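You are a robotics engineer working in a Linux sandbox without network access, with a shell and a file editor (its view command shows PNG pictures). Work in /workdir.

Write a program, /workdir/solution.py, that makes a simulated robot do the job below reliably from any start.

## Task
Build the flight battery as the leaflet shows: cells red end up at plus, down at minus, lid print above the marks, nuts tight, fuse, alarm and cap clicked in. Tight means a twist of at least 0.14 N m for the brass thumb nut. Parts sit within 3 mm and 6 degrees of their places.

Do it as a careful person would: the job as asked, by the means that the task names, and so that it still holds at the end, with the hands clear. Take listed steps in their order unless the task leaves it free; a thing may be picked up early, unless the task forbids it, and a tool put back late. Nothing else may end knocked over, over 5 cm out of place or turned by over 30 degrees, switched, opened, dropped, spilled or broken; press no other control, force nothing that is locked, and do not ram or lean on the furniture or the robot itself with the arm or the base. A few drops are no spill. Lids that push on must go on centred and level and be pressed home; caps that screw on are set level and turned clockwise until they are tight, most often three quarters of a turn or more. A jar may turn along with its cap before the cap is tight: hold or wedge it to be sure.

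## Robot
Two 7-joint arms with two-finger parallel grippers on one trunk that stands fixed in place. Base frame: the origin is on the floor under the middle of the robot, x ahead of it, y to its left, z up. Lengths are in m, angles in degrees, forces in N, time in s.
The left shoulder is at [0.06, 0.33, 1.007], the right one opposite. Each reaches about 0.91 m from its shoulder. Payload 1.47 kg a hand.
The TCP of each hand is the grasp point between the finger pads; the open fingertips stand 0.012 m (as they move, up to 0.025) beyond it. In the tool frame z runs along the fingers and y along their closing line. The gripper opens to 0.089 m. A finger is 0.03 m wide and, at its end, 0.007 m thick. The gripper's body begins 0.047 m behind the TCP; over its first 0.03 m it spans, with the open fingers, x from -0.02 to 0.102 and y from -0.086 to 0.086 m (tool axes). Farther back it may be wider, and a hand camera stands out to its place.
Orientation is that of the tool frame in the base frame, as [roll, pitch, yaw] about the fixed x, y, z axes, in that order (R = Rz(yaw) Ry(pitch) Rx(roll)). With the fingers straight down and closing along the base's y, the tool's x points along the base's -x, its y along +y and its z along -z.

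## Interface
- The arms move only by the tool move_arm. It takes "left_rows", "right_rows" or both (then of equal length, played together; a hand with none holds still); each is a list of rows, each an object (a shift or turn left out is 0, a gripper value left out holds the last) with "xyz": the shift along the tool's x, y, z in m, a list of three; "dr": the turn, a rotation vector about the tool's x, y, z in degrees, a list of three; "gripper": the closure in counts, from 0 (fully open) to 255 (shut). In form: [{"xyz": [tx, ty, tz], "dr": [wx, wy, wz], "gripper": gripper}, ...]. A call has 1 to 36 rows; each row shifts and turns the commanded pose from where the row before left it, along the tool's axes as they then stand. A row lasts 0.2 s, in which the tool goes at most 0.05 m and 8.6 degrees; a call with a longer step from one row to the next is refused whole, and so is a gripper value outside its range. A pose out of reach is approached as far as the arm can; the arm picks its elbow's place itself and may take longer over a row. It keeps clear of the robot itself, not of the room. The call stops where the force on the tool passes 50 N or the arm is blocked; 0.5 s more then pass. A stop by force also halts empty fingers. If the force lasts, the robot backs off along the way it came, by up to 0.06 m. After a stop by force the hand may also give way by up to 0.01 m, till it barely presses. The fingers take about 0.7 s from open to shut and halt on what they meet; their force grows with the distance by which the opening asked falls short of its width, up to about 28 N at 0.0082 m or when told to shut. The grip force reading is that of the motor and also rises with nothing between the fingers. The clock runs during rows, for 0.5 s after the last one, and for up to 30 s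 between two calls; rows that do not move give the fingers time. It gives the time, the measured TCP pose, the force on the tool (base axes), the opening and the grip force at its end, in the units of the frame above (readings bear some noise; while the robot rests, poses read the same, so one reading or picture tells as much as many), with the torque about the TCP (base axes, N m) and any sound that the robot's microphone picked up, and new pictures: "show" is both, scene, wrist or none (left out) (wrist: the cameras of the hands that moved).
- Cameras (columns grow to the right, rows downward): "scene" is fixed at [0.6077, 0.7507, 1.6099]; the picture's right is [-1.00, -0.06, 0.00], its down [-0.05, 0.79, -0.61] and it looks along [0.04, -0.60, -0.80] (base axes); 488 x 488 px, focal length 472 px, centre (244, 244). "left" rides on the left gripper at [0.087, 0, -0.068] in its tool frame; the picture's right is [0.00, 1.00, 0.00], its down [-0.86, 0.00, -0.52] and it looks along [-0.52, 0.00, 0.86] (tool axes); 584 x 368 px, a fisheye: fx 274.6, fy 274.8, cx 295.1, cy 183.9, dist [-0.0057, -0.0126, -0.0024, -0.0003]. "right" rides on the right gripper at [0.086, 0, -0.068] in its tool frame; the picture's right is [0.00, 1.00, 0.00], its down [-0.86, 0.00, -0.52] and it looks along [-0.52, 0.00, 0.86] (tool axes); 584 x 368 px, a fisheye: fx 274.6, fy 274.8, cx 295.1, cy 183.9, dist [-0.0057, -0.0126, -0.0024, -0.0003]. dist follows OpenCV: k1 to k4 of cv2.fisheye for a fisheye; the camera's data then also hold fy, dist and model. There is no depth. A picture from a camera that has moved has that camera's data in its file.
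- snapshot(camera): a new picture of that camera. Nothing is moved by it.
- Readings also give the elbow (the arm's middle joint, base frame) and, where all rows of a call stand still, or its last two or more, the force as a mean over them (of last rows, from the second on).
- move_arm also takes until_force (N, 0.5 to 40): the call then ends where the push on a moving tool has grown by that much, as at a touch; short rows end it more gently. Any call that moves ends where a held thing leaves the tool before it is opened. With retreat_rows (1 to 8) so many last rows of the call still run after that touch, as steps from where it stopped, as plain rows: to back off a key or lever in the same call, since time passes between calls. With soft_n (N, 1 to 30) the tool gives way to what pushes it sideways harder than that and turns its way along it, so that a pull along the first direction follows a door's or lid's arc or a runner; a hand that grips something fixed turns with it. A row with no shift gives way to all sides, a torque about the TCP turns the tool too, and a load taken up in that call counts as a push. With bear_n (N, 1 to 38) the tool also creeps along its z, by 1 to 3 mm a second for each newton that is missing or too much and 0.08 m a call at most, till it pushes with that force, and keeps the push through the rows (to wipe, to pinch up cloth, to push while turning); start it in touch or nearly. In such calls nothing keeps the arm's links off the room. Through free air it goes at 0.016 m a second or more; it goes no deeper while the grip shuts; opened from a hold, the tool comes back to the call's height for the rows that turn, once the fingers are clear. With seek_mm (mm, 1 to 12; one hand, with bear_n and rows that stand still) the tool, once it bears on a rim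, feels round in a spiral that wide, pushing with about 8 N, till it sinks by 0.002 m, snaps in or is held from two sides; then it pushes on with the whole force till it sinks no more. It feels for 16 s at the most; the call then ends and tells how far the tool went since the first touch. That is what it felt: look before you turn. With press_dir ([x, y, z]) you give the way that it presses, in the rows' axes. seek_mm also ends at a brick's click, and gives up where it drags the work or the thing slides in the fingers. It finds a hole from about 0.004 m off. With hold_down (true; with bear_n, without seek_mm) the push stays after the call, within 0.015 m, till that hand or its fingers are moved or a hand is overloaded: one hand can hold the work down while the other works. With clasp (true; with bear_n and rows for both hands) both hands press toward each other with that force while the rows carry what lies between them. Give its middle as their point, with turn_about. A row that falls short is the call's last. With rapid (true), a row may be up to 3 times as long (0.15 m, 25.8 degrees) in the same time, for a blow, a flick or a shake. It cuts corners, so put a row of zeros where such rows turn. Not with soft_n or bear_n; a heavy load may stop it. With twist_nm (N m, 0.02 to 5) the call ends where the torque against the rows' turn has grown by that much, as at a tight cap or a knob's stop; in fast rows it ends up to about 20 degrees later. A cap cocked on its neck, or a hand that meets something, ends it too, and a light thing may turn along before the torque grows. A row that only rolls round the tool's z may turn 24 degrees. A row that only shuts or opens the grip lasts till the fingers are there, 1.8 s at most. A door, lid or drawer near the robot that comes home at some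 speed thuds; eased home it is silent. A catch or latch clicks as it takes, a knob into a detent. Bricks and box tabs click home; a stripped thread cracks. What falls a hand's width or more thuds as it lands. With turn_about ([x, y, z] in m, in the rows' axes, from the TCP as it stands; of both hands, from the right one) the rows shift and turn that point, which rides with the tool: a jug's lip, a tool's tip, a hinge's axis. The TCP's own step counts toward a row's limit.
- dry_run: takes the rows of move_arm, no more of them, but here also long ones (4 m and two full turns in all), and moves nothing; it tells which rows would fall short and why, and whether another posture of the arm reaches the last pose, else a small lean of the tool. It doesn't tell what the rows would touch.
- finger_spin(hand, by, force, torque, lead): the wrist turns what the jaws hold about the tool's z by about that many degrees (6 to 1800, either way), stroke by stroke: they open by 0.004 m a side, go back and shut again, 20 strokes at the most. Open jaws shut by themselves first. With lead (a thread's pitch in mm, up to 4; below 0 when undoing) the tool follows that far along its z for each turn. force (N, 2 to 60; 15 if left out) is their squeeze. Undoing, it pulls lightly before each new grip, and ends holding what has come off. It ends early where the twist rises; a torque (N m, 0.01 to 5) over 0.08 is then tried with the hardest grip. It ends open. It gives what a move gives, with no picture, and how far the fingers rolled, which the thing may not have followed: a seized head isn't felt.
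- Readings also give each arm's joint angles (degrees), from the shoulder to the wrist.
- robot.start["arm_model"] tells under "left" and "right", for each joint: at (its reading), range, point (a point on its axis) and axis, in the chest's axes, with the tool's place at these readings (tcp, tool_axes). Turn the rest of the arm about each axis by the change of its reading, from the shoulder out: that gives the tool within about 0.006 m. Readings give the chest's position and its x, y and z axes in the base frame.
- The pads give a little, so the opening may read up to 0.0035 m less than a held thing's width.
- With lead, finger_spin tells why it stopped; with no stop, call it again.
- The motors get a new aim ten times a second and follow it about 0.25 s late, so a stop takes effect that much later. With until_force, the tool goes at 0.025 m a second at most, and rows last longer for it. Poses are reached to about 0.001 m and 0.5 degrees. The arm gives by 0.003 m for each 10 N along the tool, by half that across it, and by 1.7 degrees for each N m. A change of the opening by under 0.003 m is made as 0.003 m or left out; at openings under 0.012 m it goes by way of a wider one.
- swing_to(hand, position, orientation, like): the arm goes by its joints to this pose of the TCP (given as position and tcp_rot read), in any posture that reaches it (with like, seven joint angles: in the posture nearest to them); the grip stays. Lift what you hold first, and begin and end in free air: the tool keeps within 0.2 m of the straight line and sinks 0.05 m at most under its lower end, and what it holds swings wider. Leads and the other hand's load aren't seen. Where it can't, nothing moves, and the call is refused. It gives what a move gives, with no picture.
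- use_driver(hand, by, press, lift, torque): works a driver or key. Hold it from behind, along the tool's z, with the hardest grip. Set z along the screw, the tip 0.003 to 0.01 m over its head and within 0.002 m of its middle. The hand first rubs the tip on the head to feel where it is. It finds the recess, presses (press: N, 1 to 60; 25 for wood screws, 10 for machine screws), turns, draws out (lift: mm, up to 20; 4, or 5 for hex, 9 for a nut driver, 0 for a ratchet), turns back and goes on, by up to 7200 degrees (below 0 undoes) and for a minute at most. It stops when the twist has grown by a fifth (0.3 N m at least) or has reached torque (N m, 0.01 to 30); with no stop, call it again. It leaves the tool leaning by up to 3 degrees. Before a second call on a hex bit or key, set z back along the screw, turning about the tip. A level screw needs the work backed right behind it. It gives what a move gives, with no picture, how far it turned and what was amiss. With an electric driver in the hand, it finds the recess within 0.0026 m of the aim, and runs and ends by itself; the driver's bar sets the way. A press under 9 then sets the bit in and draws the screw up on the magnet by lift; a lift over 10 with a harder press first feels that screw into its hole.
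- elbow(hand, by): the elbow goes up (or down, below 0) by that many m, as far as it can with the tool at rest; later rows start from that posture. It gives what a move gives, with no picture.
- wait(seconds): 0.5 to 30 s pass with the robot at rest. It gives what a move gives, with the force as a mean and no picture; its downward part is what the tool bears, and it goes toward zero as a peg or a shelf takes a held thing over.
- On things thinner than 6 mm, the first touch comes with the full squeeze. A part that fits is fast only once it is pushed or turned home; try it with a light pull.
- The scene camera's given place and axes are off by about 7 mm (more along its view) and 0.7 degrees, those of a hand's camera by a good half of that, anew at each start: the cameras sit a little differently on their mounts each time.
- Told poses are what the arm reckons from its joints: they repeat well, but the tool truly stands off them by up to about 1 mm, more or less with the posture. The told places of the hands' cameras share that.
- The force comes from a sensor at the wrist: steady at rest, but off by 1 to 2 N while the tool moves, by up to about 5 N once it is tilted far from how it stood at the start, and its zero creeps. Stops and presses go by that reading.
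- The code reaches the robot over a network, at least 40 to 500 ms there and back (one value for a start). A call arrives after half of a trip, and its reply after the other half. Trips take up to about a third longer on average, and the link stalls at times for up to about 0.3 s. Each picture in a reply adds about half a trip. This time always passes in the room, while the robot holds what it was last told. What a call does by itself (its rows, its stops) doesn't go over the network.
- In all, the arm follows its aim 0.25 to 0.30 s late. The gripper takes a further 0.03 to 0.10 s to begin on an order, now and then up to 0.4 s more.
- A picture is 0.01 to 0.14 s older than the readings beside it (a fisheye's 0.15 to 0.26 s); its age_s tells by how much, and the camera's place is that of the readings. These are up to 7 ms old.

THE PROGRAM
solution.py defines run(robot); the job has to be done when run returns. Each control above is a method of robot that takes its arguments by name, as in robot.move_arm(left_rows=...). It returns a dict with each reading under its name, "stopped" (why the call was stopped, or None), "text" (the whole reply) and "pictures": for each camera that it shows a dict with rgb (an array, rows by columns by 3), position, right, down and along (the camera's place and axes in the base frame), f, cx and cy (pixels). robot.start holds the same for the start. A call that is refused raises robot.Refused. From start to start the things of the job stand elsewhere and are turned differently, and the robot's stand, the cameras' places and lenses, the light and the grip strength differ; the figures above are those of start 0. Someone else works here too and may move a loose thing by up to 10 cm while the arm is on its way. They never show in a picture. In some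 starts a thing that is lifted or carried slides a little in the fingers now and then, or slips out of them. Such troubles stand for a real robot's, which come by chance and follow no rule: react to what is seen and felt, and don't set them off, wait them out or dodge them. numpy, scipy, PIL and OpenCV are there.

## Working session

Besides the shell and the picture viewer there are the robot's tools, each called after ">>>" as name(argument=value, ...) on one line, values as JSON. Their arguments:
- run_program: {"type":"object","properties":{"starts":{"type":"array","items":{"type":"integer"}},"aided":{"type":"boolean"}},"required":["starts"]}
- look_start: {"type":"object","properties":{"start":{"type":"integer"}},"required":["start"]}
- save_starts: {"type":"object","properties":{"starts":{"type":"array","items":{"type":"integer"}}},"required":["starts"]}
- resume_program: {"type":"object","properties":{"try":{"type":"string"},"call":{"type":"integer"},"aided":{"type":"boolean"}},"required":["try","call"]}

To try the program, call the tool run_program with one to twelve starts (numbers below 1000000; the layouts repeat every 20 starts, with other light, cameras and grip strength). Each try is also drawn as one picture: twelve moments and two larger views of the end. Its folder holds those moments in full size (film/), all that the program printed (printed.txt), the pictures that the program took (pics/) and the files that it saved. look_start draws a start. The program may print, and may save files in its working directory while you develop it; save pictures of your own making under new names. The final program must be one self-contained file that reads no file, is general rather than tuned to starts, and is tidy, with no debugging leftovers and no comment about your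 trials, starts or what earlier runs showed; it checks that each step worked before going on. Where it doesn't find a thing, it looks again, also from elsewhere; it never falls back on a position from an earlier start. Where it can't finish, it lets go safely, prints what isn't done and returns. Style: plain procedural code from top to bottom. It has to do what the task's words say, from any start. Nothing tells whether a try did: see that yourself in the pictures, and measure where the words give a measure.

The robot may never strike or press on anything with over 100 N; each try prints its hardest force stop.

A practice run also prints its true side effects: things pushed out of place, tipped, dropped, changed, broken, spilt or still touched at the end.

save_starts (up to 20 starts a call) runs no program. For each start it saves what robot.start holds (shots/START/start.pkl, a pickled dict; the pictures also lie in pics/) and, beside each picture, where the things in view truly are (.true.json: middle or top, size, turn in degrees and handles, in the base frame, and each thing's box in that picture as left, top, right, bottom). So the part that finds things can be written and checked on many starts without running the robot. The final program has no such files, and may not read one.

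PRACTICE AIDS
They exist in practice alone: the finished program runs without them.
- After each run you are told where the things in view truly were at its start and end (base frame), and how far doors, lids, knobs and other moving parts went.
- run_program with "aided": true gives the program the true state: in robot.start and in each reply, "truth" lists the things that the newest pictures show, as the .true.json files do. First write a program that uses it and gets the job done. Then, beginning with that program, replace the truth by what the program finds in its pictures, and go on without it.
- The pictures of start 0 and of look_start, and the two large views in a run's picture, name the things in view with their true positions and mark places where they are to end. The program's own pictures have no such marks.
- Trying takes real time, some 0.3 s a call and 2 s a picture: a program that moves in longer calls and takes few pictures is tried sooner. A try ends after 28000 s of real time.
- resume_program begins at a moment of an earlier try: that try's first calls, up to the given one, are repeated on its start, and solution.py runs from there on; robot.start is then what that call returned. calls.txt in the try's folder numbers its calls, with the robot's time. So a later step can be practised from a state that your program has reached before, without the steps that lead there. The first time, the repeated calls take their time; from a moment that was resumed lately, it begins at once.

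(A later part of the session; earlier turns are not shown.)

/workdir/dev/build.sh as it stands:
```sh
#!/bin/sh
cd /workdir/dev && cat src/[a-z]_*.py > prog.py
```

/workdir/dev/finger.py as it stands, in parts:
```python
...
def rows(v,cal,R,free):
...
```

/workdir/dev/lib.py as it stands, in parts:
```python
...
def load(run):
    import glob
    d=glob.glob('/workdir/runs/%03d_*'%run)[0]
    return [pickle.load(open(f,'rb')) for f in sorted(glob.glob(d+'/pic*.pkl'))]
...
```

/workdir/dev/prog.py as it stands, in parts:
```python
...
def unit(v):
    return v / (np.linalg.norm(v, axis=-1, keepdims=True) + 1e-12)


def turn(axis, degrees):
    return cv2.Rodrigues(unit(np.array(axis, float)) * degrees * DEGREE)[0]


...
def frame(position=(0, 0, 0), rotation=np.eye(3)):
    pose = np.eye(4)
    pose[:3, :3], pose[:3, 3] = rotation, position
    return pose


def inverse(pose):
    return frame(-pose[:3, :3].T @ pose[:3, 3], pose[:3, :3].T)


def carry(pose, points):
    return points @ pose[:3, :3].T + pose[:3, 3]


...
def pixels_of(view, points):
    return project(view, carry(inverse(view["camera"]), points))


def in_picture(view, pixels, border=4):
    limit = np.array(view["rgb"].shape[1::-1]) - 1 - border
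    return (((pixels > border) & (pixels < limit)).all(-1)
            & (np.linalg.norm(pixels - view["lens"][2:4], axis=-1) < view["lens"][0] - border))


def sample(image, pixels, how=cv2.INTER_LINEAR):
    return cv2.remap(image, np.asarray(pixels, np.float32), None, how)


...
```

>>> run_program(starts=[907,909,910,912,913,914,915,916,917,919])

```text
start 907: the program ran to its end; ended at 2613 s after 1381 calls; force stops 0; side effects: none; picture: runs/041_start907/film.png
truly, at the start (base frame, m): pack base middle [0.623, 0.088, 0.8], turned 177.0 degrees; blue cell middle [0.567, 0.409, 0.75], turned -94.0 degrees; blue cell middle [0.634, 0.339, 0.783], turned -96.0 degrees; blue cell middle [0.699, 0.332, 0.783], turned -96.0 degrees; blue cell middle [0.705, 0.392, 0.783], turned -96.0 degrees; blue cell middle [0.581, 0.172, 0.775], turned 56.0 degrees; blue cell middle [0.692, 0.272, 0.783], turned -96.0 degrees; side panel middle [0.789, 0.323, 0.793], turned -96.0 degrees; side panel middle [0.859, 0.316, 0.793], turned -96.0 degrees; cell grid middle [0.753, -0.211, 0.76], turned -78.0 degrees; copper link middle [0.547, -0.098, 0.745], turned 32.0 degrees; copper link middle [0.595, -0.031, 0.748], turned -4.0 degrees; copper link middle [0.573, -0.367, 0.753], turned -119.0 degrees; pack lid middle [0.817, -0.198, 0.758], turned -78.0 degrees; brass thumb nut middle [0.51, -0.253, 0.747], turned 177.0 degrees; brass thumb nut middle [0.567, -0.313, 0.75], turned -70.0 degrees
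truly, at the end (base frame, m): pack base middle [0.611, -0.001, 0.8], turned 129.0 degrees; blue cell middle [0.65, -0.049, 0.781], turned 20.0 degrees; side panel middle [0.599, -0.012, 0.791], turned -51.0 degrees; side panel middle [0.624, 0.008, 0.791], turned -51.0 degrees; cell grid middle [0.611, -0.001, 0.823], turned -51.0 degrees; pack lid middle [0.611, -0.001, 0.846], turned 129.0 degrees; brass thumb nut middle [0.667, -0.07, 0.855], turned 54.0 degrees; brass thumb nut middle [0.554, 0.068, 0.855], turned -2.0 degrees; blade fuse middle [0.637, -0.033, 0.862], turned 129.0 degrees; voltage alarm middle [0.611, -0.001, 0.864], turned 129.0 degrees; dust cap middle [0.587, 0.029, 0.861], turned 129.0 degrees

start 909: the program ran to its end; ended at 2189 s after 1265 calls; force stops 0; side effects: none; picture: runs/041_start909/film.png
truly, at the start (base frame, m): pack base middle [0.69, 0.041, 0.8], turned -136.0 degrees; blue cell middle [0.667, 0.501, 0.775], turned -67.0 degrees; blue cell middle [0.62, 0.284, 0.783], turned -80.0 degrees; blue cell middle [0.683, 0.296, 0.783], turned -80.0 degrees; blue cell middle [0.673, 0.355, 0.783], turned -80.0 degrees; blue cell middle [0.63, 0.225, 0.783], turned -80.0 degrees; blue cell middle [0.694, 0.237, 0.783], turned -80.0 degrees; side panel middle [0.773, 0.313, 0.793], turned -80.0 degrees; side panel middle [0.842, 0.325, 0.793], turned -80.0 degrees; cell grid middle [0.695, -0.291, 0.76], turned -91.0 degrees; copper link middle [0.527, 0.074, 0.748], turned -36.0 degrees; copper link middle [0.621, -0.434, 0.745], turned 2.0 degrees; copper link middle [0.766, -0.072, 0.748], turned -9.0 degrees; pack lid middle [0.76, -0.292, 0.758], turned -91.0 degrees; brass thumb nut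 middle [0.524, -0.052, 0.747], turned -52.0 degrees; brass thumb nut middle [0.504, -0.362, 0.755], turned 119.0 degrees
truly, at the end (base frame, m): pack base middle [0.609, -0.003, 0.8], turned -90.0 degrees; side panel middle [0.593, -0.003, 0.791], turned -90.0 degrees; cell grid middle [0.609, -0.002, 0.823], turned -90.0 degrees; pack lid middle [0.609, -0.003, 0.846], turned -90.0 degrees; brass thumb nut middle [0.609, -0.092, 0.855], turned -80.0 degrees; brass thumb nut middle [0.608, 0.086, 0.855], turned 57.0 degrees; blade fuse middle [0.609, 0.038, 0.862], turned 90.0 degrees; voltage alarm middle [0.609, -0.003, 0.864], turned 90.0 degrees; dust cap middle [0.609, -0.042, 0.861], turned 90.0 degrees; fittings board middle [0.646, -0.29, 0.748], turned -91.0 degrees; cell rack middle [0.726, 0.305, 0.755], turned -80.0 degrees

start 910: the program ran to its end; ended at 2302 s after 1335 calls; force stops 0; side effects: none; picture: runs/041_start910/film.png
truly, at the start (base frame, m): pack base middle [0.681, -0.031, 0.8], turned -176.0 degrees; blue cell middle [0.524, 0.228, 0.775], turned -39.0 degrees; blue cell middle [0.62, 0.212, 0.783], turned -74.0 degrees; blue cell middle [0.682, 0.231, 0.783], turned -74.0 degrees; blue cell middle [0.666, 0.288, 0.783], turned -74.0 degrees; blue cell middle [0.606, 0.15, 0.783], turned 46.0 degrees; blue cell middle [0.699, 0.173, 0.783], turned -74.0 degrees; side panel middle [0.77, 0.256, 0.793], turned -74.0 degrees; side panel middle [0.837, 0.275, 0.793], turned -74.0 degrees; cell grid middle [0.719, -0.256, 0.76], turned -86.0 degrees; copper link middle [0.846, -0.024, 0.748], turned 134.0 degrees; copper link middle [0.889, -0.252, 0.748], turned 37.0 degrees; copper link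 middle [0.591, -0.502, 0.748], turned 160.0 degrees; pack lid middle [0.771, -0.248, 0.758], turned -86.0 degrees; brass thumb nut middle [0.548, -0.252, 0.755], turned 150.0 degrees; brass thumb nut middle [0.575, -0.351, 0.755], turned -3.0 degrees
truly, at the end (base frame, m): pack base middle [0.596, -0.015, 0.8], turned -100.0 degrees; side panel middle [0.612, -0.019, 0.791], turned -100.0 degrees; side panel middle [0.58, -0.012, 0.791], turned -100.0 degrees; cell grid middle [0.596, -0.016, 0.823], turned -100.0 degrees; pack lid middle [0.596, -0.015, 0.846], turned -100.0 degrees; brass thumb nut middle [0.612, 0.072, 0.855], turned 98.0 degrees; brass thumb nut middle [0.58, -0.103, 0.855], turned -28.0 degrees; blade fuse middle [0.603, 0.025, 0.862], turned 80.0 degrees; voltage alarm middle [0.596, -0.015, 0.864], turned 80.0 degrees; dust cap middle [0.589, -0.054, 0.861], turned 79.0 degrees; fittings board middle [0.67, -0.259, 0.748], turned -87.0 degrees

start 912: the program ran to its end; ended at 3029 s after 1470 calls; force stops 0; side effects: none; picture: runs/041_start912/film.png
truly, at the start (base frame, m): pack base middle [0.715, 0.141, 0.8], turned -4.0 degrees; blue cell middle [0.605, 0.482, 0.783], turned -74.0 degrees; blue cell middle [0.583, 0.388, 0.783], turned -106.0 degrees; blue cell middle [0.646, 0.371, 0.783], turned -106.0 degrees; blue cell middle [0.662, 0.428, 0.783], turned -106.0 degrees; blue cell middle [0.567, 0.33, 0.783], turned -106.0 degrees; blue cell middle [0.63, 0.313, 0.783], turned -106.0 degrees; side panel middle [0.733, 0.346, 0.793], turned -106.0 degrees; side panel middle [0.801, 0.327, 0.793], turned -106.0 degrees; cell grid middle [0.746, -0.128, 0.76], turned -86.0 degrees;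 copper link middle [0.877, -0.107, 0.748], turned -80.0 degrees; copper link middle [0.542, -0.259, 0.753], turned 27.0 degrees; copper link middle [0.553, -0.027, 0.756], turned -82.0 degrees; pack lid middle [0.811, -0.123, 0.758], turned -86.0 degrees; brass thumb nut middle [0.507, -0.034, 0.747], turned 122.0 degrees; brass thumb nut middle [0.606, -0.17, 0.755], turned -83.0 degrees
truly, at the end (base frame, m): pack base middle [0.612, 0.089, 0.8], turned -52.0 degrees; side panel middle [0.599, 0.079, 0.791], turned -52.0 degrees; side panel middle [0.625, 0.098, 0.791], turned -52.0 degrees; cell grid middle [0.612, 0.088, 0.823], turned -52.0 degrees; pack lid middle [0.612, 0.088, 0.846], turned -52.0 degrees; brass thumb nut middle [0.557, 0.158, 0.855], turned 44.0 degrees; brass thumb nut middle [0.667, 0.019, 0.855], turned -100.0 degrees; blade fuse middle [0.586, 0.121, 0.862], turned -52.0 degrees; voltage alarm middle [0.612, 0.088, 0.864], turned 128.0 degrees; dust cap middle [0.636, 0.057, 0.861], turned 129.0 degrees; cell rack middle [0.689, 0.359, 0.755], turned -106.0 degrees

start 913: the program ran to its end; ended at 2747 s after 1419 calls; force stops 0; side effects: none; picture: runs/041_start913/film.png
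truly, at the start (base frame, m): pack base middle [0.696, 0.075, 0.8], turned 108.0 degrees; blue cell middle [0.544, 0.368, 0.775], turned 131.0 degrees; blue cell middle [0.626, 0.348, 0.783], turned -87.0 degrees; blue cell middle [0.73, 0.344, 0.783], turned 132.0 degrees; blue cell middle [0.687, 0.411, 0.783], turned -87.0 degrees; blue cell middle [0.526, 0.289, 0.775], turned -31.0 degrees; blue cell middle [0.694, 0.291, 0.783], turned -87.0 degrees; side panel middle [0.781, 0.356, 0.793], turned -87.0 degrees; side panel middle [0.851, 0.36, 0.793], turned -87.0 degrees; cell grid middle [0.516, -0.154, 0.752], turned 93.0 degrees; copper link middle [0.728, -0.12, 0.756], turned -119.0 degrees; copper link middle [0.532, 0.059, 0.748], turned -86.0 degrees; copper link middle [0.557, -0.441, 0.748], turned -32.0 degrees; pack lid middle [0.829, -0.247, 0.758], turned -97.0 degrees; brass thumb nut middle [0.61, -0.161, 0.755], turned -180.0 degrees; brass thumb nut middle [0.524, -0.305, 0.747], turned -71.0 degrees
truly, at the end (base frame, m): pack base middle [0.609, 0.015, 0.8], turned 90.0 degrees; blue cell middle [0.609, -0.048, 0.781], turned -16.0 degrees; side panel middle [0.593, 0.014, 0.791], turned -90.0 degrees; side panel middle [0.625, 0.015, 0.791], turned -90.0 degrees; cell grid middle [0.61, 0.015, 0.823], turned 90.0 degrees; pack lid middle [0.61, 0.015, 0.846], turned 90.0 degrees; brass thumb nut middle [0.609, 0.104, 0.855], turned -125.0 degrees; brass thumb nut middle [0.609, -0.074, 0.855], turned -161.0 degrees; blade fuse middle [0.61, -0.026, 0.862], turned 90.0 degrees; voltage alarm middle [0.61, 0.015, 0.864], turned 90.0 degrees; dust cap middle [0.61, 0.054, 0.861], turned 90.0 degrees; cell rack middle [0.735, 0.354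, 0.755], turned -87.0 degrees

start 914: the program ran to its end; ended at 2358 s after 1358 calls; force stops 0; side effects: none; picture: runs/041_start914/film.png
truly, at the start (base frame, m): pack base middle [0.587, 0.012, 0.8], turned -89.0 degrees; blue cell middle [0.521, 0.502, 0.775], turned 35.0 degrees; blue cell middle [0.62, 0.406, 0.783], turned -102.0 degrees; blue cell middle [0.684, 0.392, 0.783], turned -102.0 degrees; blue cell middle [0.696, 0.451, 0.783], turned -102.0 degrees; blue cell middle [0.607, 0.347, 0.783], turned -102.0 degrees; blue cell middle [0.671, 0.333, 0.783], turned -102.0 degrees; side panel middle [0.772, 0.373, 0.793], turned -102.0 degrees; side panel middle [0.841, 0.358, 0.793], turned -102.0 degrees; cell grid middle [0.697, 0.025, 0.752], turned 61.0 degrees; copper link middle [0.593, -0.36, 0.756], turned -128.0 degrees; copper link middle [0.729, -0.378, 0.756], turned -165.0 degrees; copper link middle [0.607, -0.437, 0.748], turned -118.0 degrees; pack lid middle [0.845, -0.284, 0.758], turned -70.0 degrees; brass thumb nut middle [0.519, -0.209, 0.747], turned 121.0 degrees; brass thumb nut middle [0.518, -0.344, 0.747], turned 145.0 degrees
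truly, at the end (base frame, m): pack base middle [0.579, 0.016, 0.8], turned -91.0 degrees; side panel middle [0.562, 0.016, 0.791], turned -91.0 degrees; cell grid middle [0.578, 0.016, 0.823], turned 89.0 degrees; pack lid middle [0.578, 0.016, 0.846], turned -91.0 degrees; brass thumb nut middle [0.577, -0.073, 0.855], turned 134.0 degrees; brass thumb nut middle [0.58, 0.105, 0.855], turned 29.0 degrees; blade fuse middle [0.579, 0.057, 0.863], turned 89.0 degrees; voltage alarm middle [0.578, 0.016, 0.864], turned 88.0 degrees; dust cap middle [0.578, -0.023, 0.861], turned 88.0 degrees; cell rack middle [0.727, 0.382, 0.755], turned -103.0 degrees

start 915: the program ran to its end; ended at 2227 s after 1292 calls; force stops 0; side effects: none; picture: runs/041_start915/film.png
truly, at the start (base frame, m): pack base middle [0.653, -0.015, 0.8], turned 170.0 degrees; blue cell middle [0.515, 0.333, 0.75], turned -72.0 degrees; blue cell middle [0.619, 0.255, 0.783], turned -75.0 degrees; blue cell middle [0.705, 0.289, 0.783], turned 99.0 degrees; blue cell middle [0.666, 0.33, 0.783], turned -75.0 degrees; blue cell middle [0.634, 0.197, 0.783], turned -75.0 degrees; blue cell middle [0.697, 0.213, 0.783], turned -75.0 degrees; side panel middle [0.769, 0.295, 0.793], turned -75.0 degrees; side panel middle [0.837, 0.312, 0.793], turned -75.0 degrees; cell grid middle [0.703, -0.429, 0.76], turned -88.0 degrees; copper link middle [0.733, -0.111, 0.748], turned -103.0 degrees; copper link middle [0.525, -0.294, 0.754], turned 17.0 degrees; copper link middle [0.708, -0.182, 0.748], turned 91.0 degrees; pack lid middle [0.795, -0.35, 0.758], turned -90.0 degrees; brass thumb nut middle [0.592, -0.112, 0.747], turned 57.0 degrees; brass thumb nut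 middle [0.56, -0.39, 0.755], turned 180.0 degrees
truly, at the end (base frame, m): pack base middle [0.608, 0.031, 0.8], turned 89.0 degrees; blue cell middle [0.608, -0.031, 0.781], turned -61.0 degrees; side panel middle [0.592, 0.032, 0.791], turned -91.0 degrees; side panel middle [0.624, 0.031, 0.791], turned -91.0 degrees; cell grid middle [0.609, 0.031, 0.823], turned -91.0 degrees; pack lid middle [0.609, 0.031, 0.846], turned 89.0 degrees; brass thumb nut middle [0.609, 0.12, 0.855], turned 114.0 degrees; brass thumb nut middle [0.607, -0.058, 0.855], turned 109.0 degrees; blade fuse middle [0.609, -0.01, 0.862], turned 89.0 degrees; voltage alarm middle [0.609, 0.031, 0.864], turned 89.0 degrees; dust cap middle [0.609, 0.07, 0.861], turned 89.0 degrees; fittings board middle [0.68, -0.35, 0.748], turned -90.0 degrees

start 916: the program ran to its end; ended at 2618 s after 1382 calls; force stops 0; side effects: none; picture: runs/041_start916/film.png
truly, at the start (base frame, m): pack base middle [0.653, -0.07, 0.8], turned -75.0 degrees; blue cell middle [0.533, 0.379, 0.775], turned -165.0 degrees; blue cell middle [0.592, 0.233, 0.783], turned -91.0 degrees; blue cell middle [0.718, 0.249, 0.783], turned -71.0 degrees; blue cell middle [0.658, 0.292, 0.783], turned -91.0 degrees; blue cell middle [0.558, 0.18, 0.783], turned -36.0 degrees; blue cell middle [0.656, 0.172, 0.783], turned -91.0 degrees; side panel middle [0.748, 0.23, 0.793], turned -91.0 degrees; side panel middle [0.818, 0.229, 0.793], turned -91.0 degrees; cell grid middle [0.75, -0.213, 0.76], turned -100.0 degrees; copper link middle [0.591, -0.422, 0.756], turned 22.0 degrees; copper link middle [0.536, -0.224, 0.753], turned 36.0 degrees; copper link middle [0.878, -0.31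, 0.748], turned 117.0 degrees; pack lid middle [0.81, -0.333, 0.758], turned -92.0 degrees; brass thumb nut middle [0.576, -0.285, 0.755], turned 178.0 degrees; brass thumb nut middle [0.511, -0.377, 0.747], turned -15.0 degrees
truly, at the end (base frame, m): pack base middle [0.611, 0.002, 0.8], turned -91.0 degrees; blue cell middle [0.61, -0.061, 0.781], turned -78.0 degrees; side panel middle [0.627, 0.001, 0.791], turned -91.0 degrees; side panel middle [0.595, 0.003, 0.791], turned -91.0 degrees; cell grid middle [0.611, 0.001, 0.823], turned -91.0 degrees; pack lid middle [0.611, 0.002, 0.846], turned -91.0 degrees; brass thumb nut middle [0.61, -0.087, 0.855], turned -169.0 degrees; brass thumb nut middle [0.613, 0.091, 0.855], turned -89.0 degrees; blade fuse middle [0.612, 0.043, 0.862], turned 89.0 degrees; voltage alarm middle [0.611, 0.002, 0.864], turned 89.0 degrees; dust cap middle [0.61, -0.037, 0.861], turned -91.0 degrees; fittings board middle [0.696, -0.329, 0.748], turned -92.0 degrees

start 917: the program ran to its end; ended at 2300 s after 1237 calls; force stops 0; side effects: none; picture: runs/041_start917/film.png
truly, at the start (base frame, m): pack base middle [0.656, -0.021, 0.8], turned -89.0 degrees; blue cell middle [0.597, 0.431, 0.775], turned 123.0 degrees; blue cell middle [0.602, 0.262, 0.783], turned -98.0 degrees; blue cell middle [0.728, 0.271, 0.783], turned 85.0 degrees; blue cell middle [0.675, 0.313, 0.783], turned -98.0 degrees; blue cell middle [0.594, 0.203, 0.783], turned -98.0 degrees; blue cell middle [0.658, 0.194, 0.783], turned -98.0 degrees; side panel middle [0.756, 0.241, 0.793], turned -98.0 degrees; side panel middle [0.826, 0.232, 0.793], turned -98.0 degrees; cell grid middle [0.802, -0.115,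 0.757], turned -134.0 degrees; copper link middle [0.53, 0.075, 0.748], turned -73.0 degrees; copper link middle [0.504, -0.327, 0.748], turned 148.0 degrees; copper link middle [0.503, -0.192, 0.748], turned 58.0 degrees; pack lid middle [0.885, -0.296, 0.756], turned -8.0 degrees; brass thumb nut middle [0.578, -0.303, 0.755], turned -120.0 degrees; brass thumb nut middle [0.585, -0.377, 0.755], turned -52.0 degrees
truly, at the end (base frame, m): pack base middle [0.608, 0.001, 0.8], turned -92.0 degrees; blue cell middle [0.606, -0.062, 0.781], turned -69.0 degrees; side panel middle [0.592, 0.002, 0.791], turned -92.0 degrees; cell grid middle [0.608, 0.001, 0.823], turned -92.0 degrees; pack lid middle [0.608, 0.001, 0.846], turned -92.0 degrees; brass thumb nut middle [0.611, 0.09, 0.855], turned 166.0 degrees; brass thumb nut middle [0.606, -0.088, 0.855], turned -14.0 degrees; blade fuse middle [0.61, 0.042, 0.862], turned 88.0 degrees; voltage alarm middle [0.608, 0.001, 0.864], turned 88.0 degrees; dust cap middle [0.607, -0.038, 0.861], turned 88.0 degrees; fittings board middle [0.696, -0.302, 0.748], turned -85.0 degrees

start 919: the program ran to its end; ended at 2125 s after 1251 calls; force stops 0; side effects: none; picture: runs/041_start919/film.png
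truly, at the start (base frame, m): pack base middle [0.679, -0.069, 0.8], turned 149.0 degrees; blue cell middle [0.619, 0.443, 0.75], turned 177.0 degrees; blue cell middle [0.611, 0.276, 0.783], turned -97.0 degrees; blue cell middle [0.71, 0.282, 0.783], turned -90.0 degrees; blue cell middle [0.683, 0.327, 0.783], turned -97.0 degrees; blue cell middle [0.523, 0.119, 0.775], turned 21.0 degrees; blue cell middle [0.668, 0.208, 0.783], turned -97.0 degrees; side panel middle [0.766, 0.256, 0.793], turned -97.0 degrees; side panel middle [0.835, 0.248, 0.793], turned -97.0 degrees; cell grid middle [0.717, -0.541, 0.759], turned 77.0 degrees; copper link middle [0.815, 0.062, 0.748], turned 135.0 degrees; copper link middle [0.505, -0.342, 0.748], turned -51.0 degrees; copper link middle [0.584, -0.466, 0.756], turned 151.0 degrees; pack lid middle [0.857, -0.358, 0.758], turned 5.0 degrees; brass thumb nut middle [0.55, -0.191, 0.747], turned -42.0 degrees; brass thumb nut middle [0.578, -0.405, 0.755], turned -123.0 degrees
truly, at the end (base frame, m): pack base middle [0.608, 0.001, 0.8], turned 89.0 degrees; blue cell middle [0.608, -0.061, 0.781], turned 5.0 degrees; side panel middle [0.624, 0.001, 0.791], turned -91.0 degrees; side panel middle [0.592, 0.001, 0.791], turned -91.0 degrees; cell grid middle [0.609, 0.002, 0.823], turned 89.0 degrees; pack lid middle [0.609, 0.002, 0.846], turned 89.0 degrees; brass thumb nut middle [0.607, -0.088, 0.855], turned -126.0 degrees; brass thumb nut middle [0.61, 0.09, 0.855], turned -73.0 degrees; blade fuse middle [0.608, -0.039, 0.862], turned 89.0 degrees; voltage alarm middle [0.609, 0.002, 0.864], turned 89.0 degrees; dust cap middle [0.609, 0.041, 0.861], turned 89.0 degrees; fittings board middle [0.716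, -0.388, 0.748], turned -104.0 degrees
```

```bash
cd /workdir; wc -c runs/041_*/printed.txt; ls runs/041_start919 runs/041_start919/film; cat dev/f2.txt; python3 - <<'E'
import json,glob
for n in (7,9,10,12,13,14,15,16,17,19):
    seen={}
    for f in glob.glob('/workdir/shots/%d/pics/*.true.json'%n):
        d=json.load(open(f))
        d=d if isinstance(d,list) else d.get('things',d)
        for t in d:
            if 'board' in t['name'] or 'rack' in t['name'] or 'leaf' in t['name']: seen[t['name']]=(t.get('middle'),t.get('turn',t.get('turned')))
    print(n,seen)
E
grep -n finger_spin runs/041_start919/calls.txt | cut -c1-260
```

```text
0 runs/041_start907/printed.txt
0 runs/041_start909/printed.txt
0 runs/041_start910/printed.txt
0 runs/041_start912/printed.txt
0 runs/041_start913/printed.txt
0 runs/041_start914/printed.txt
0 runs/041_start915/printed.txt
0 runs/041_start916/printed.txt
0 runs/041_start917/printed.txt
0 runs/041_start919/printed.txt
0 total
runs/041_start919:
calls.txt
film
film.png
pics
printed.txt
solution.py

runs/041_start919/film:
00_0s.png
01_46s.png
02_120s.png
03_195s.png
04_305s.png
05_470s.png
06_733s.png
07_905s.png
08_1120s.png
09_1398s.png
10_1814s.png
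11_2125s.png
risk 16.9 of 194 nut0.50 nut0.50 nut0.50 | 60 398s 0.63,0.02,99 link lid nutx2 
risk 15.8 of 170 cell0.50 cell0.50 cell0.51 | 61 269s 0.61,-0.00,90 startx2 lid alarm 
risk 21.8 of 188 cell0.50 cell0.50 cell0.50 | 62 318s 0.61,0.06,89 lid nutx2 fuse 
risk 16.5 of 192 nut0.50 nut0.50 nut0.50 | 63 280s 0.62,0.00,80 nutx4 
risk 21.1 of 180 cell0.49 cell0.49 link0.50 | 64 154s 0.60,0.05,89 lid nutx2 
risk 21.0 of 183 link0.50 link0.50 link0.50 | 65 248s 0.61,-0.01,89 lid nut fuse 
risk 19.4 of 177 nut0.48 nut0.48 nut0.50 | 66 167s 0.63,0.06,89 nutx2 
risk 15.7 of 183 nut0.50 nut0.50 nut0.50 | 67 121s 0.63,0.01,90 lid nut fuse alarm 
risk 14.3 of 167 cell0.52 cell0.52 cell0.52 | 68 119s 0.61,-0.00,89 alarm 
7 {}
9 {}
10 {}
12 {}
13 {}
14 {}
15 {}
16 {}
17 {}
19 {}
858:858 1326.8 s finger_spin
859:859 1354.2 s finger_spin
937:937 1526.8 s finger_spin
938:938 1554.2 s finger_spin
957:957 1636.4 s finger_spin
970:970 1704.4 s finger_spin
982:982 1735.9 s finger_spin
```

View /workdir/runs/041_start919/film.png

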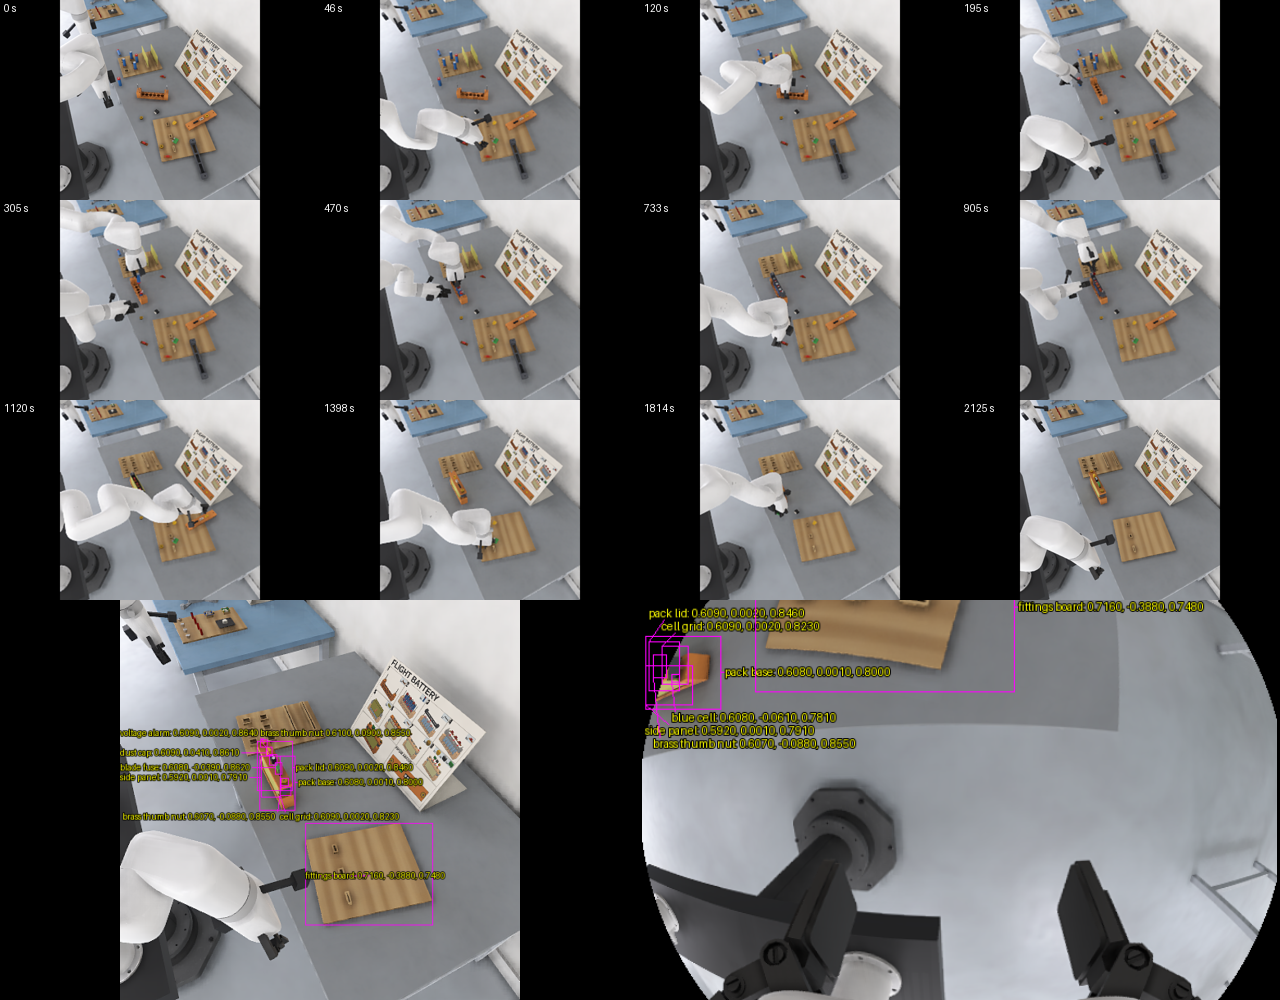

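```bash
cd /workdir; ls runs/041_start919/pics | head -8; ls runs/041_start919/pics | wc -l; ls runs/041_start919/pics | tail -4; cat runs/041_start919/pics/$(ls runs/041_start919/pics | grep json | tail -1) | head -c 600; grep -n "spin" runs/040_start900/log.txt | cut -c1-330
```

```text
000_left.json
000_left.png
000_right.json
000_right.png
000_scene.json
000_scene.png
010_left.json
010_left.png
516
983_left.json
983_left.png
992_left.json
992_left.png
{"position": [0.6076, 0.1759, 0.9945], "right": [1.0, 0.0017, 0.0022], "down": [0.0003, -0.856, 0.5169], "along": [0.0027, -0.5169, -0.856], "f": 274.6, "cx": 295.1, "cy": 183.9, "fy": 274.8, "dist": [-0.0057, -0.0126, -0.0024, -0.0003], "model": "fisheye", "age_s": 0.203}970: 882 1343   > spin(nut[609.5  88.  859.2] up[-0.01 -0.    1.  ] yaw-89.8 m0.84 f0.79 seat(nut [-89.   0.  12.]) 1440.0000)
981: 896 1365    . finger_spin left [609.7  88.4 878. ] F [-0.8, -1.0, -0.1] T [0.14, -0.11, -0.04] w29.5  fingers rolled: 1080.0 | strokes: 7
982: 897 1427    . finger_spin left [609.   88.1 877. ] F [-0.6, -0.6, 0.1] T [0.08, -0.1, -0.04] w29.5  fingers rolled: 360.0 | strokes: 4
986: 899 1458   < spin = False 
1127:1022 1635   > spin(nut[609.1 -91.  859.2] up[0. 0. 1.] yaw-89.7 m0.65 f0.76 seat(nut [89.  0. 12.]) 1440.0000)
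1138:1033 1652    . finger_spin right [609.1 -90.6 878.9] F [-1.9, 0.4, 0.2] T [-0.07, -0.31, -0.04] w31.2  fingers rolled: 1080.0 | strokes: 7
1139:1034 1713    . finger_spin right [608.6 -90.9 878.6] F [-1.5, 0.5, 0.4] T [-0.08, -0.24, -0.04] w31.2  fingers rolled: 360.0 | strokes: 3
1143:1036 1743   < spin = False 
1158:1043 1753  > spin(nut[608.7  89.7 855.5] up[ 0. -0.  1.] yaw-89.8 m0.84 f0.79 seat(nut [-89.   0.  12.]) 2160)
1169:1054 1770   . finger_spin left [608.4  87.6 876.6] F [-0.4, -0.5, 0.3] T [0.07, -0.09, -0.02] w30.0 the twist at the wrist rose to the torque asked for fingers rolled: 789.0 | strokes: 7 | stopped: 
1173:1056 1829  < spin = True 
1174:1056 1829  > spin(nut[609.  -89.3 855.5] up[0. 0. 1.] yaw-90.1 m0.65 f0.76 seat(nut [89.  0. 12.]) 2160)
1185:1066 1842   . finger_spin right [608.  -90.2 876.6] F [-2.0, 0.5, -0.1] T [-0.07, -0.3, -0.02] w30.8 the twist at the wrist rose to the torque asked for fingers rolled: 626.0 | strokes: 8 | stopped: 
1189:1068 1902  < spin = True 
1190:1068 1902  > spin(nut[609.1  88.8 855.5] up[-0.  0.  1.] yaw-89.9 m0.84 f0.79 seat(nut [-89.   0.  12.]) 2160)
1201:1079 1918   . finger_spin left [609.1  89.  876.6] F [-0.4, -0.4, 0.2] T [0.06, -0.08, -0.02] w29.5 the twist at the wrist rose to the torque asked for fingers rolled: 1.0 | strokes: 2 | stopped: 
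1205:1081 1932  < spin = True 
```

```bash
cd /workdir/dev; cat > verify.py <<'E'
# verify.py RUN : per start, crops of the pack from the marked side (cells in, before panels; and finished)
import sys,glob,json,re,numpy as np,cv2,prog as P
# ends: start -> (x,y,yaw) of the base, truth at the end
ends=eval(sys.argv[2]); rows=[]
for st,(x,y,yaw) in ends.items():
    d='/workdir/runs/%s_start%d'%(sys.argv[1],st); pose=P.frame((x,y,P.TABLE),P.turn(P.Z,yaw))
    spins=[int(l.split()[0]) for l in open(d+'/calls.txt') if 'finger_spin' in l]
    cands=[[],[]]
    for f in glob.glob(d+'/pics/*.json'):
        j=json.load(open(f))
        if 'dist' not in j: continue
        n=int(f.split('/')[-1].split('_')[0]); im=None
        v={'lens':(j['f'],j['fy'],j['cx'],j['cy'],*j['dist']),'camera':P.frame(j['position'],np.transpose([j['right'],j['down'],j['along']])),'rgb':np.zeros((368,584,3))}
        eye=P.carry(P.inverse(pose),v['camera'][:3,3])
        if eye[1]>-0.06 or np.linalg.norm(eye)>0.5: continue
        g=np.moveaxis(np.mgrid[150:-5:-1,-105:105:1],0,-1); pts=np.dstack([g[...,1],np.full(g.shape[:2],-14),g[...,0]])*1e-3
        px=P.pixels_of(v,P.carry(pose,pts))
        if P.in_picture(v,px,0).mean()<0.85: continue
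        crop=P.sample(cv2.imread(f[:-4]+'png'),px); b,gr,r=np.moveaxis(crop.astype(float),2,0)
        blue=((b>1.3*r+10)[80:125,30:180]).mean(); side=P.unit(eye-(0,0,0.06))@(0,-1,0.2)
        if n<spins[0]: cands[0].append((blue+0.3*side+0.0002*n*(blue>0.4),n,crop))
        else: cands[1].append((side+n/1000-3*(crop.max(2)<35).mean(),n,crop))
    t=[max(c,key=lambda c:c[0]) if c else (0,0,np.zeros((155,210,3),np.uint8)) for c in cands]
    ims=[cv2.resize(c[2],None,fx=1.5,fy=1.5,interpolation=cv2.INTER_CUBIC) for c in t]
    for im,c in zip(ims,t): cv2.putText(im,'%d/%d'%(st,c[1]),(2,14),0,0.5,(0,255,255),1)
    rows.append(np.hstack(ims))
if len(rows)%2: rows.append(rows[0]*0)
cv2.imwrite('a.png',np.vstack([np.hstack(rows[i:i+2]) for i in range(0,len(rows),2)]))
E
python3 verify.py 041 "{907:(.611,-.001,129),909:(.609,-.003,-90),910:(.596,-.015,-100),912:(.612,.089,-52),913:(.609,.015,90),914:(.579,.016,-91),915:(.608,.031,89),916:(.611,.002,-91),917:(.608,.001,-92),919:(.608,.001,89)}"
```

```text
(no output)
```

View /workdir/dev/a.png

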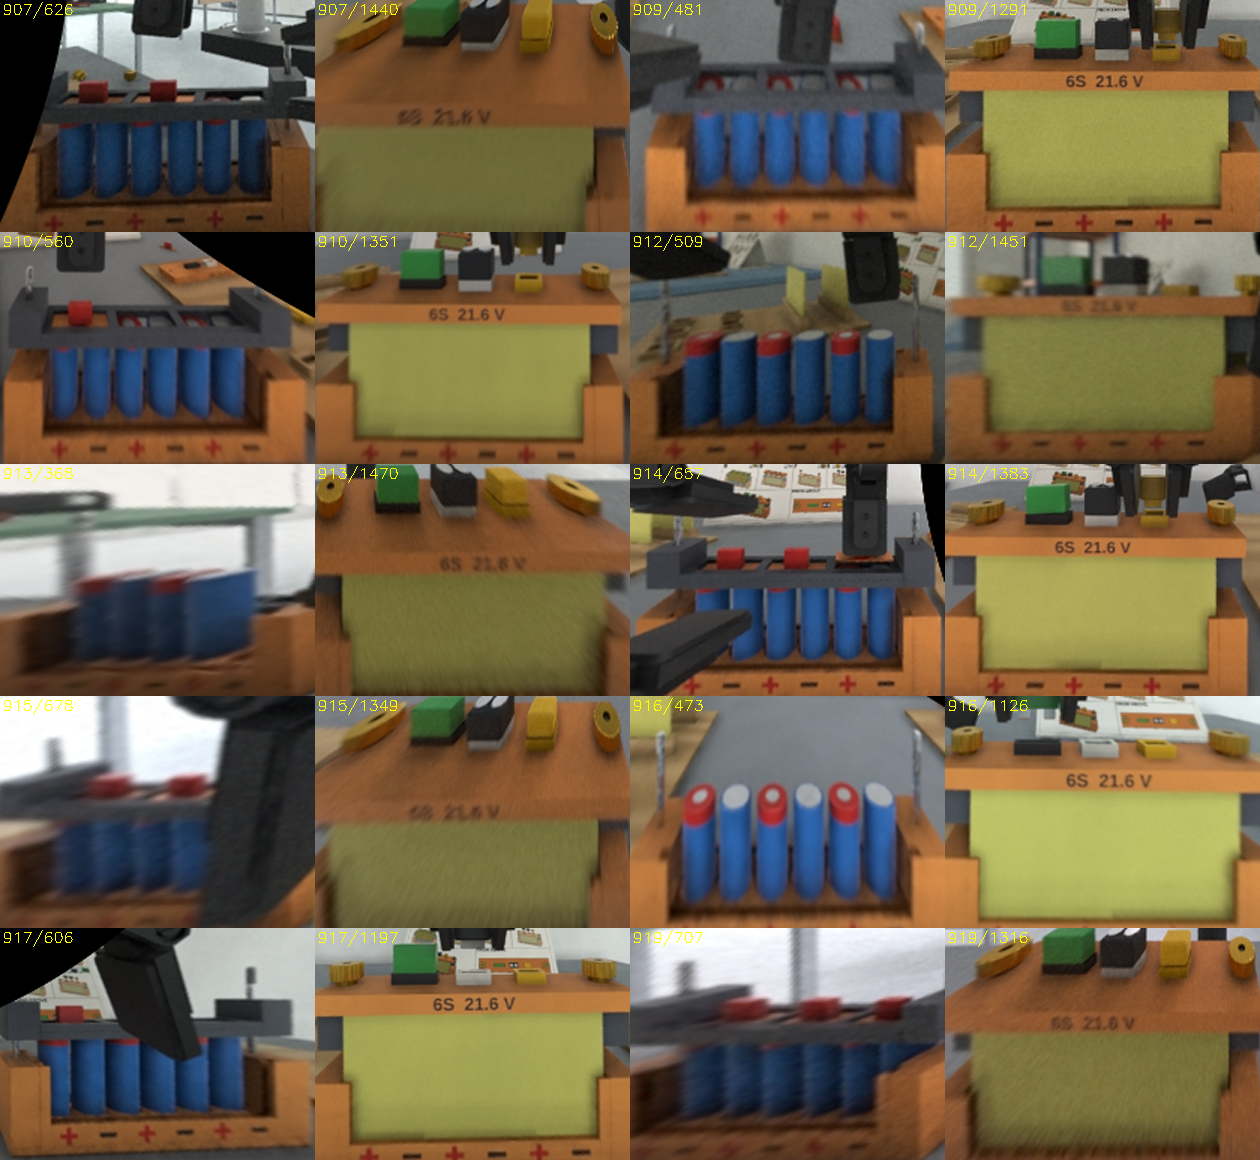

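```bash
cd /workdir/dev; cp prog.py /workdir/dev/final_041.py; cat drops.py drop.sh; cat f2.txt | tail -3
```

```text
# stress harness: opens the fingers at random moments of a carry
import dbg, prog as P, numpy as np
def run(robot,count=4,kinds=('cell','cell','grid','grid','link','panel','panel','lid','lid','nut','fuse','alarm','cap','base')):
    rng=np.random.default_rng(int(abs(np.sum(robot.start['pictures']['left']['rgb'][::7,::7].astype(int)))))
    todo=list(rng.choice(kinds,count,replace=False)); state={'hold':None}
    class R:
        Refused=robot.Refused; start=robot.start
        def __getattr__(s,n):
            def call(**kw):
                r=getattr(robot,n)(**kw)
                if n in('move_arm','swing_to') and len(P.holding)==1:
                    (h,hold),=P.holding.items(); k=hold['thing']['kind']
                    if state['hold'] is not hold: state.update(hold=hold,at=r['time']+rng.uniform(0,11),skip=k=='cell' and rng.random()<0.5)
                    if k in todo and state['at']<r['time']<state['at']+8 and 'gripper' not in str(kw) and not state['skip']:
                        todo.remove(k); cnt=lambda w:round(np.interp(-w*1000,(-88.8,-66.8,-44,-22.1,-12,0),(0,64,128,192,220,255)))
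                        dbg.log('DROP',dbg.fmt({**hold['thing'],'pose':P.frame(r[h+'_position'],P.Rotation.from_euler('xyz',r[h+'_tcp_rot'],degrees=True).as_matrix())@hold['pose']}))
                        robot.move_arm(**{h+'_rows':[{'gripper':cnt(hold['grip']['width']+0.005)}]})
                        r=robot.move_arm(**{h+'_rows':[{'gripper':cnt(P.squeeze_of(hold['grip']))}]}); dbg.G['calls']+=2
                return r
            return call
    dbg.run(R())
#!/bin/bash
cd /workdir/dev; ./build.sh
cat > /workdir/solution.py <<EOT
import sys; sys.path.insert(0,'/workdir/dev')
import drops
def run(robot): drops.run(robot$1)
EOT
risk 15.7 of 183 nut0.50 nut0.50 nut0.50 | 67 121s 0.63,0.01,90 lid nut fuse alarm 
risk 14.3 of 167 cell0.52 cell0.52 cell0.52 | 68 119s 0.61,-0.00,89 alarm 
risk 15.0 of 175 cell0.51 cell0.51 cell0.52 | 69 129s 0.63,0.04,109 lid nut alarm 
```

```bash
cd /workdir/dev; ps aux | grep fake | head -3; sleep 100; tail -3 f2.txt; ./drop.sh
```

```text
agent    16983  0.0  0.0   4320  2664 ?        S    11:07   0:00 grep fake
risk 14.3 of 167 cell0.52 cell0.52 cell0.52 | 68 119s 0.61,-0.00,89 alarm 
risk 15.0 of 175 cell0.51 cell0.51 cell0.52 | 69 129s 0.63,0.04,109 lid nut alarm 
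risk 15.5 of 172 link0.51 link0.51 link0.51 | 70 113s 0.61,0.00,89 lid 
```

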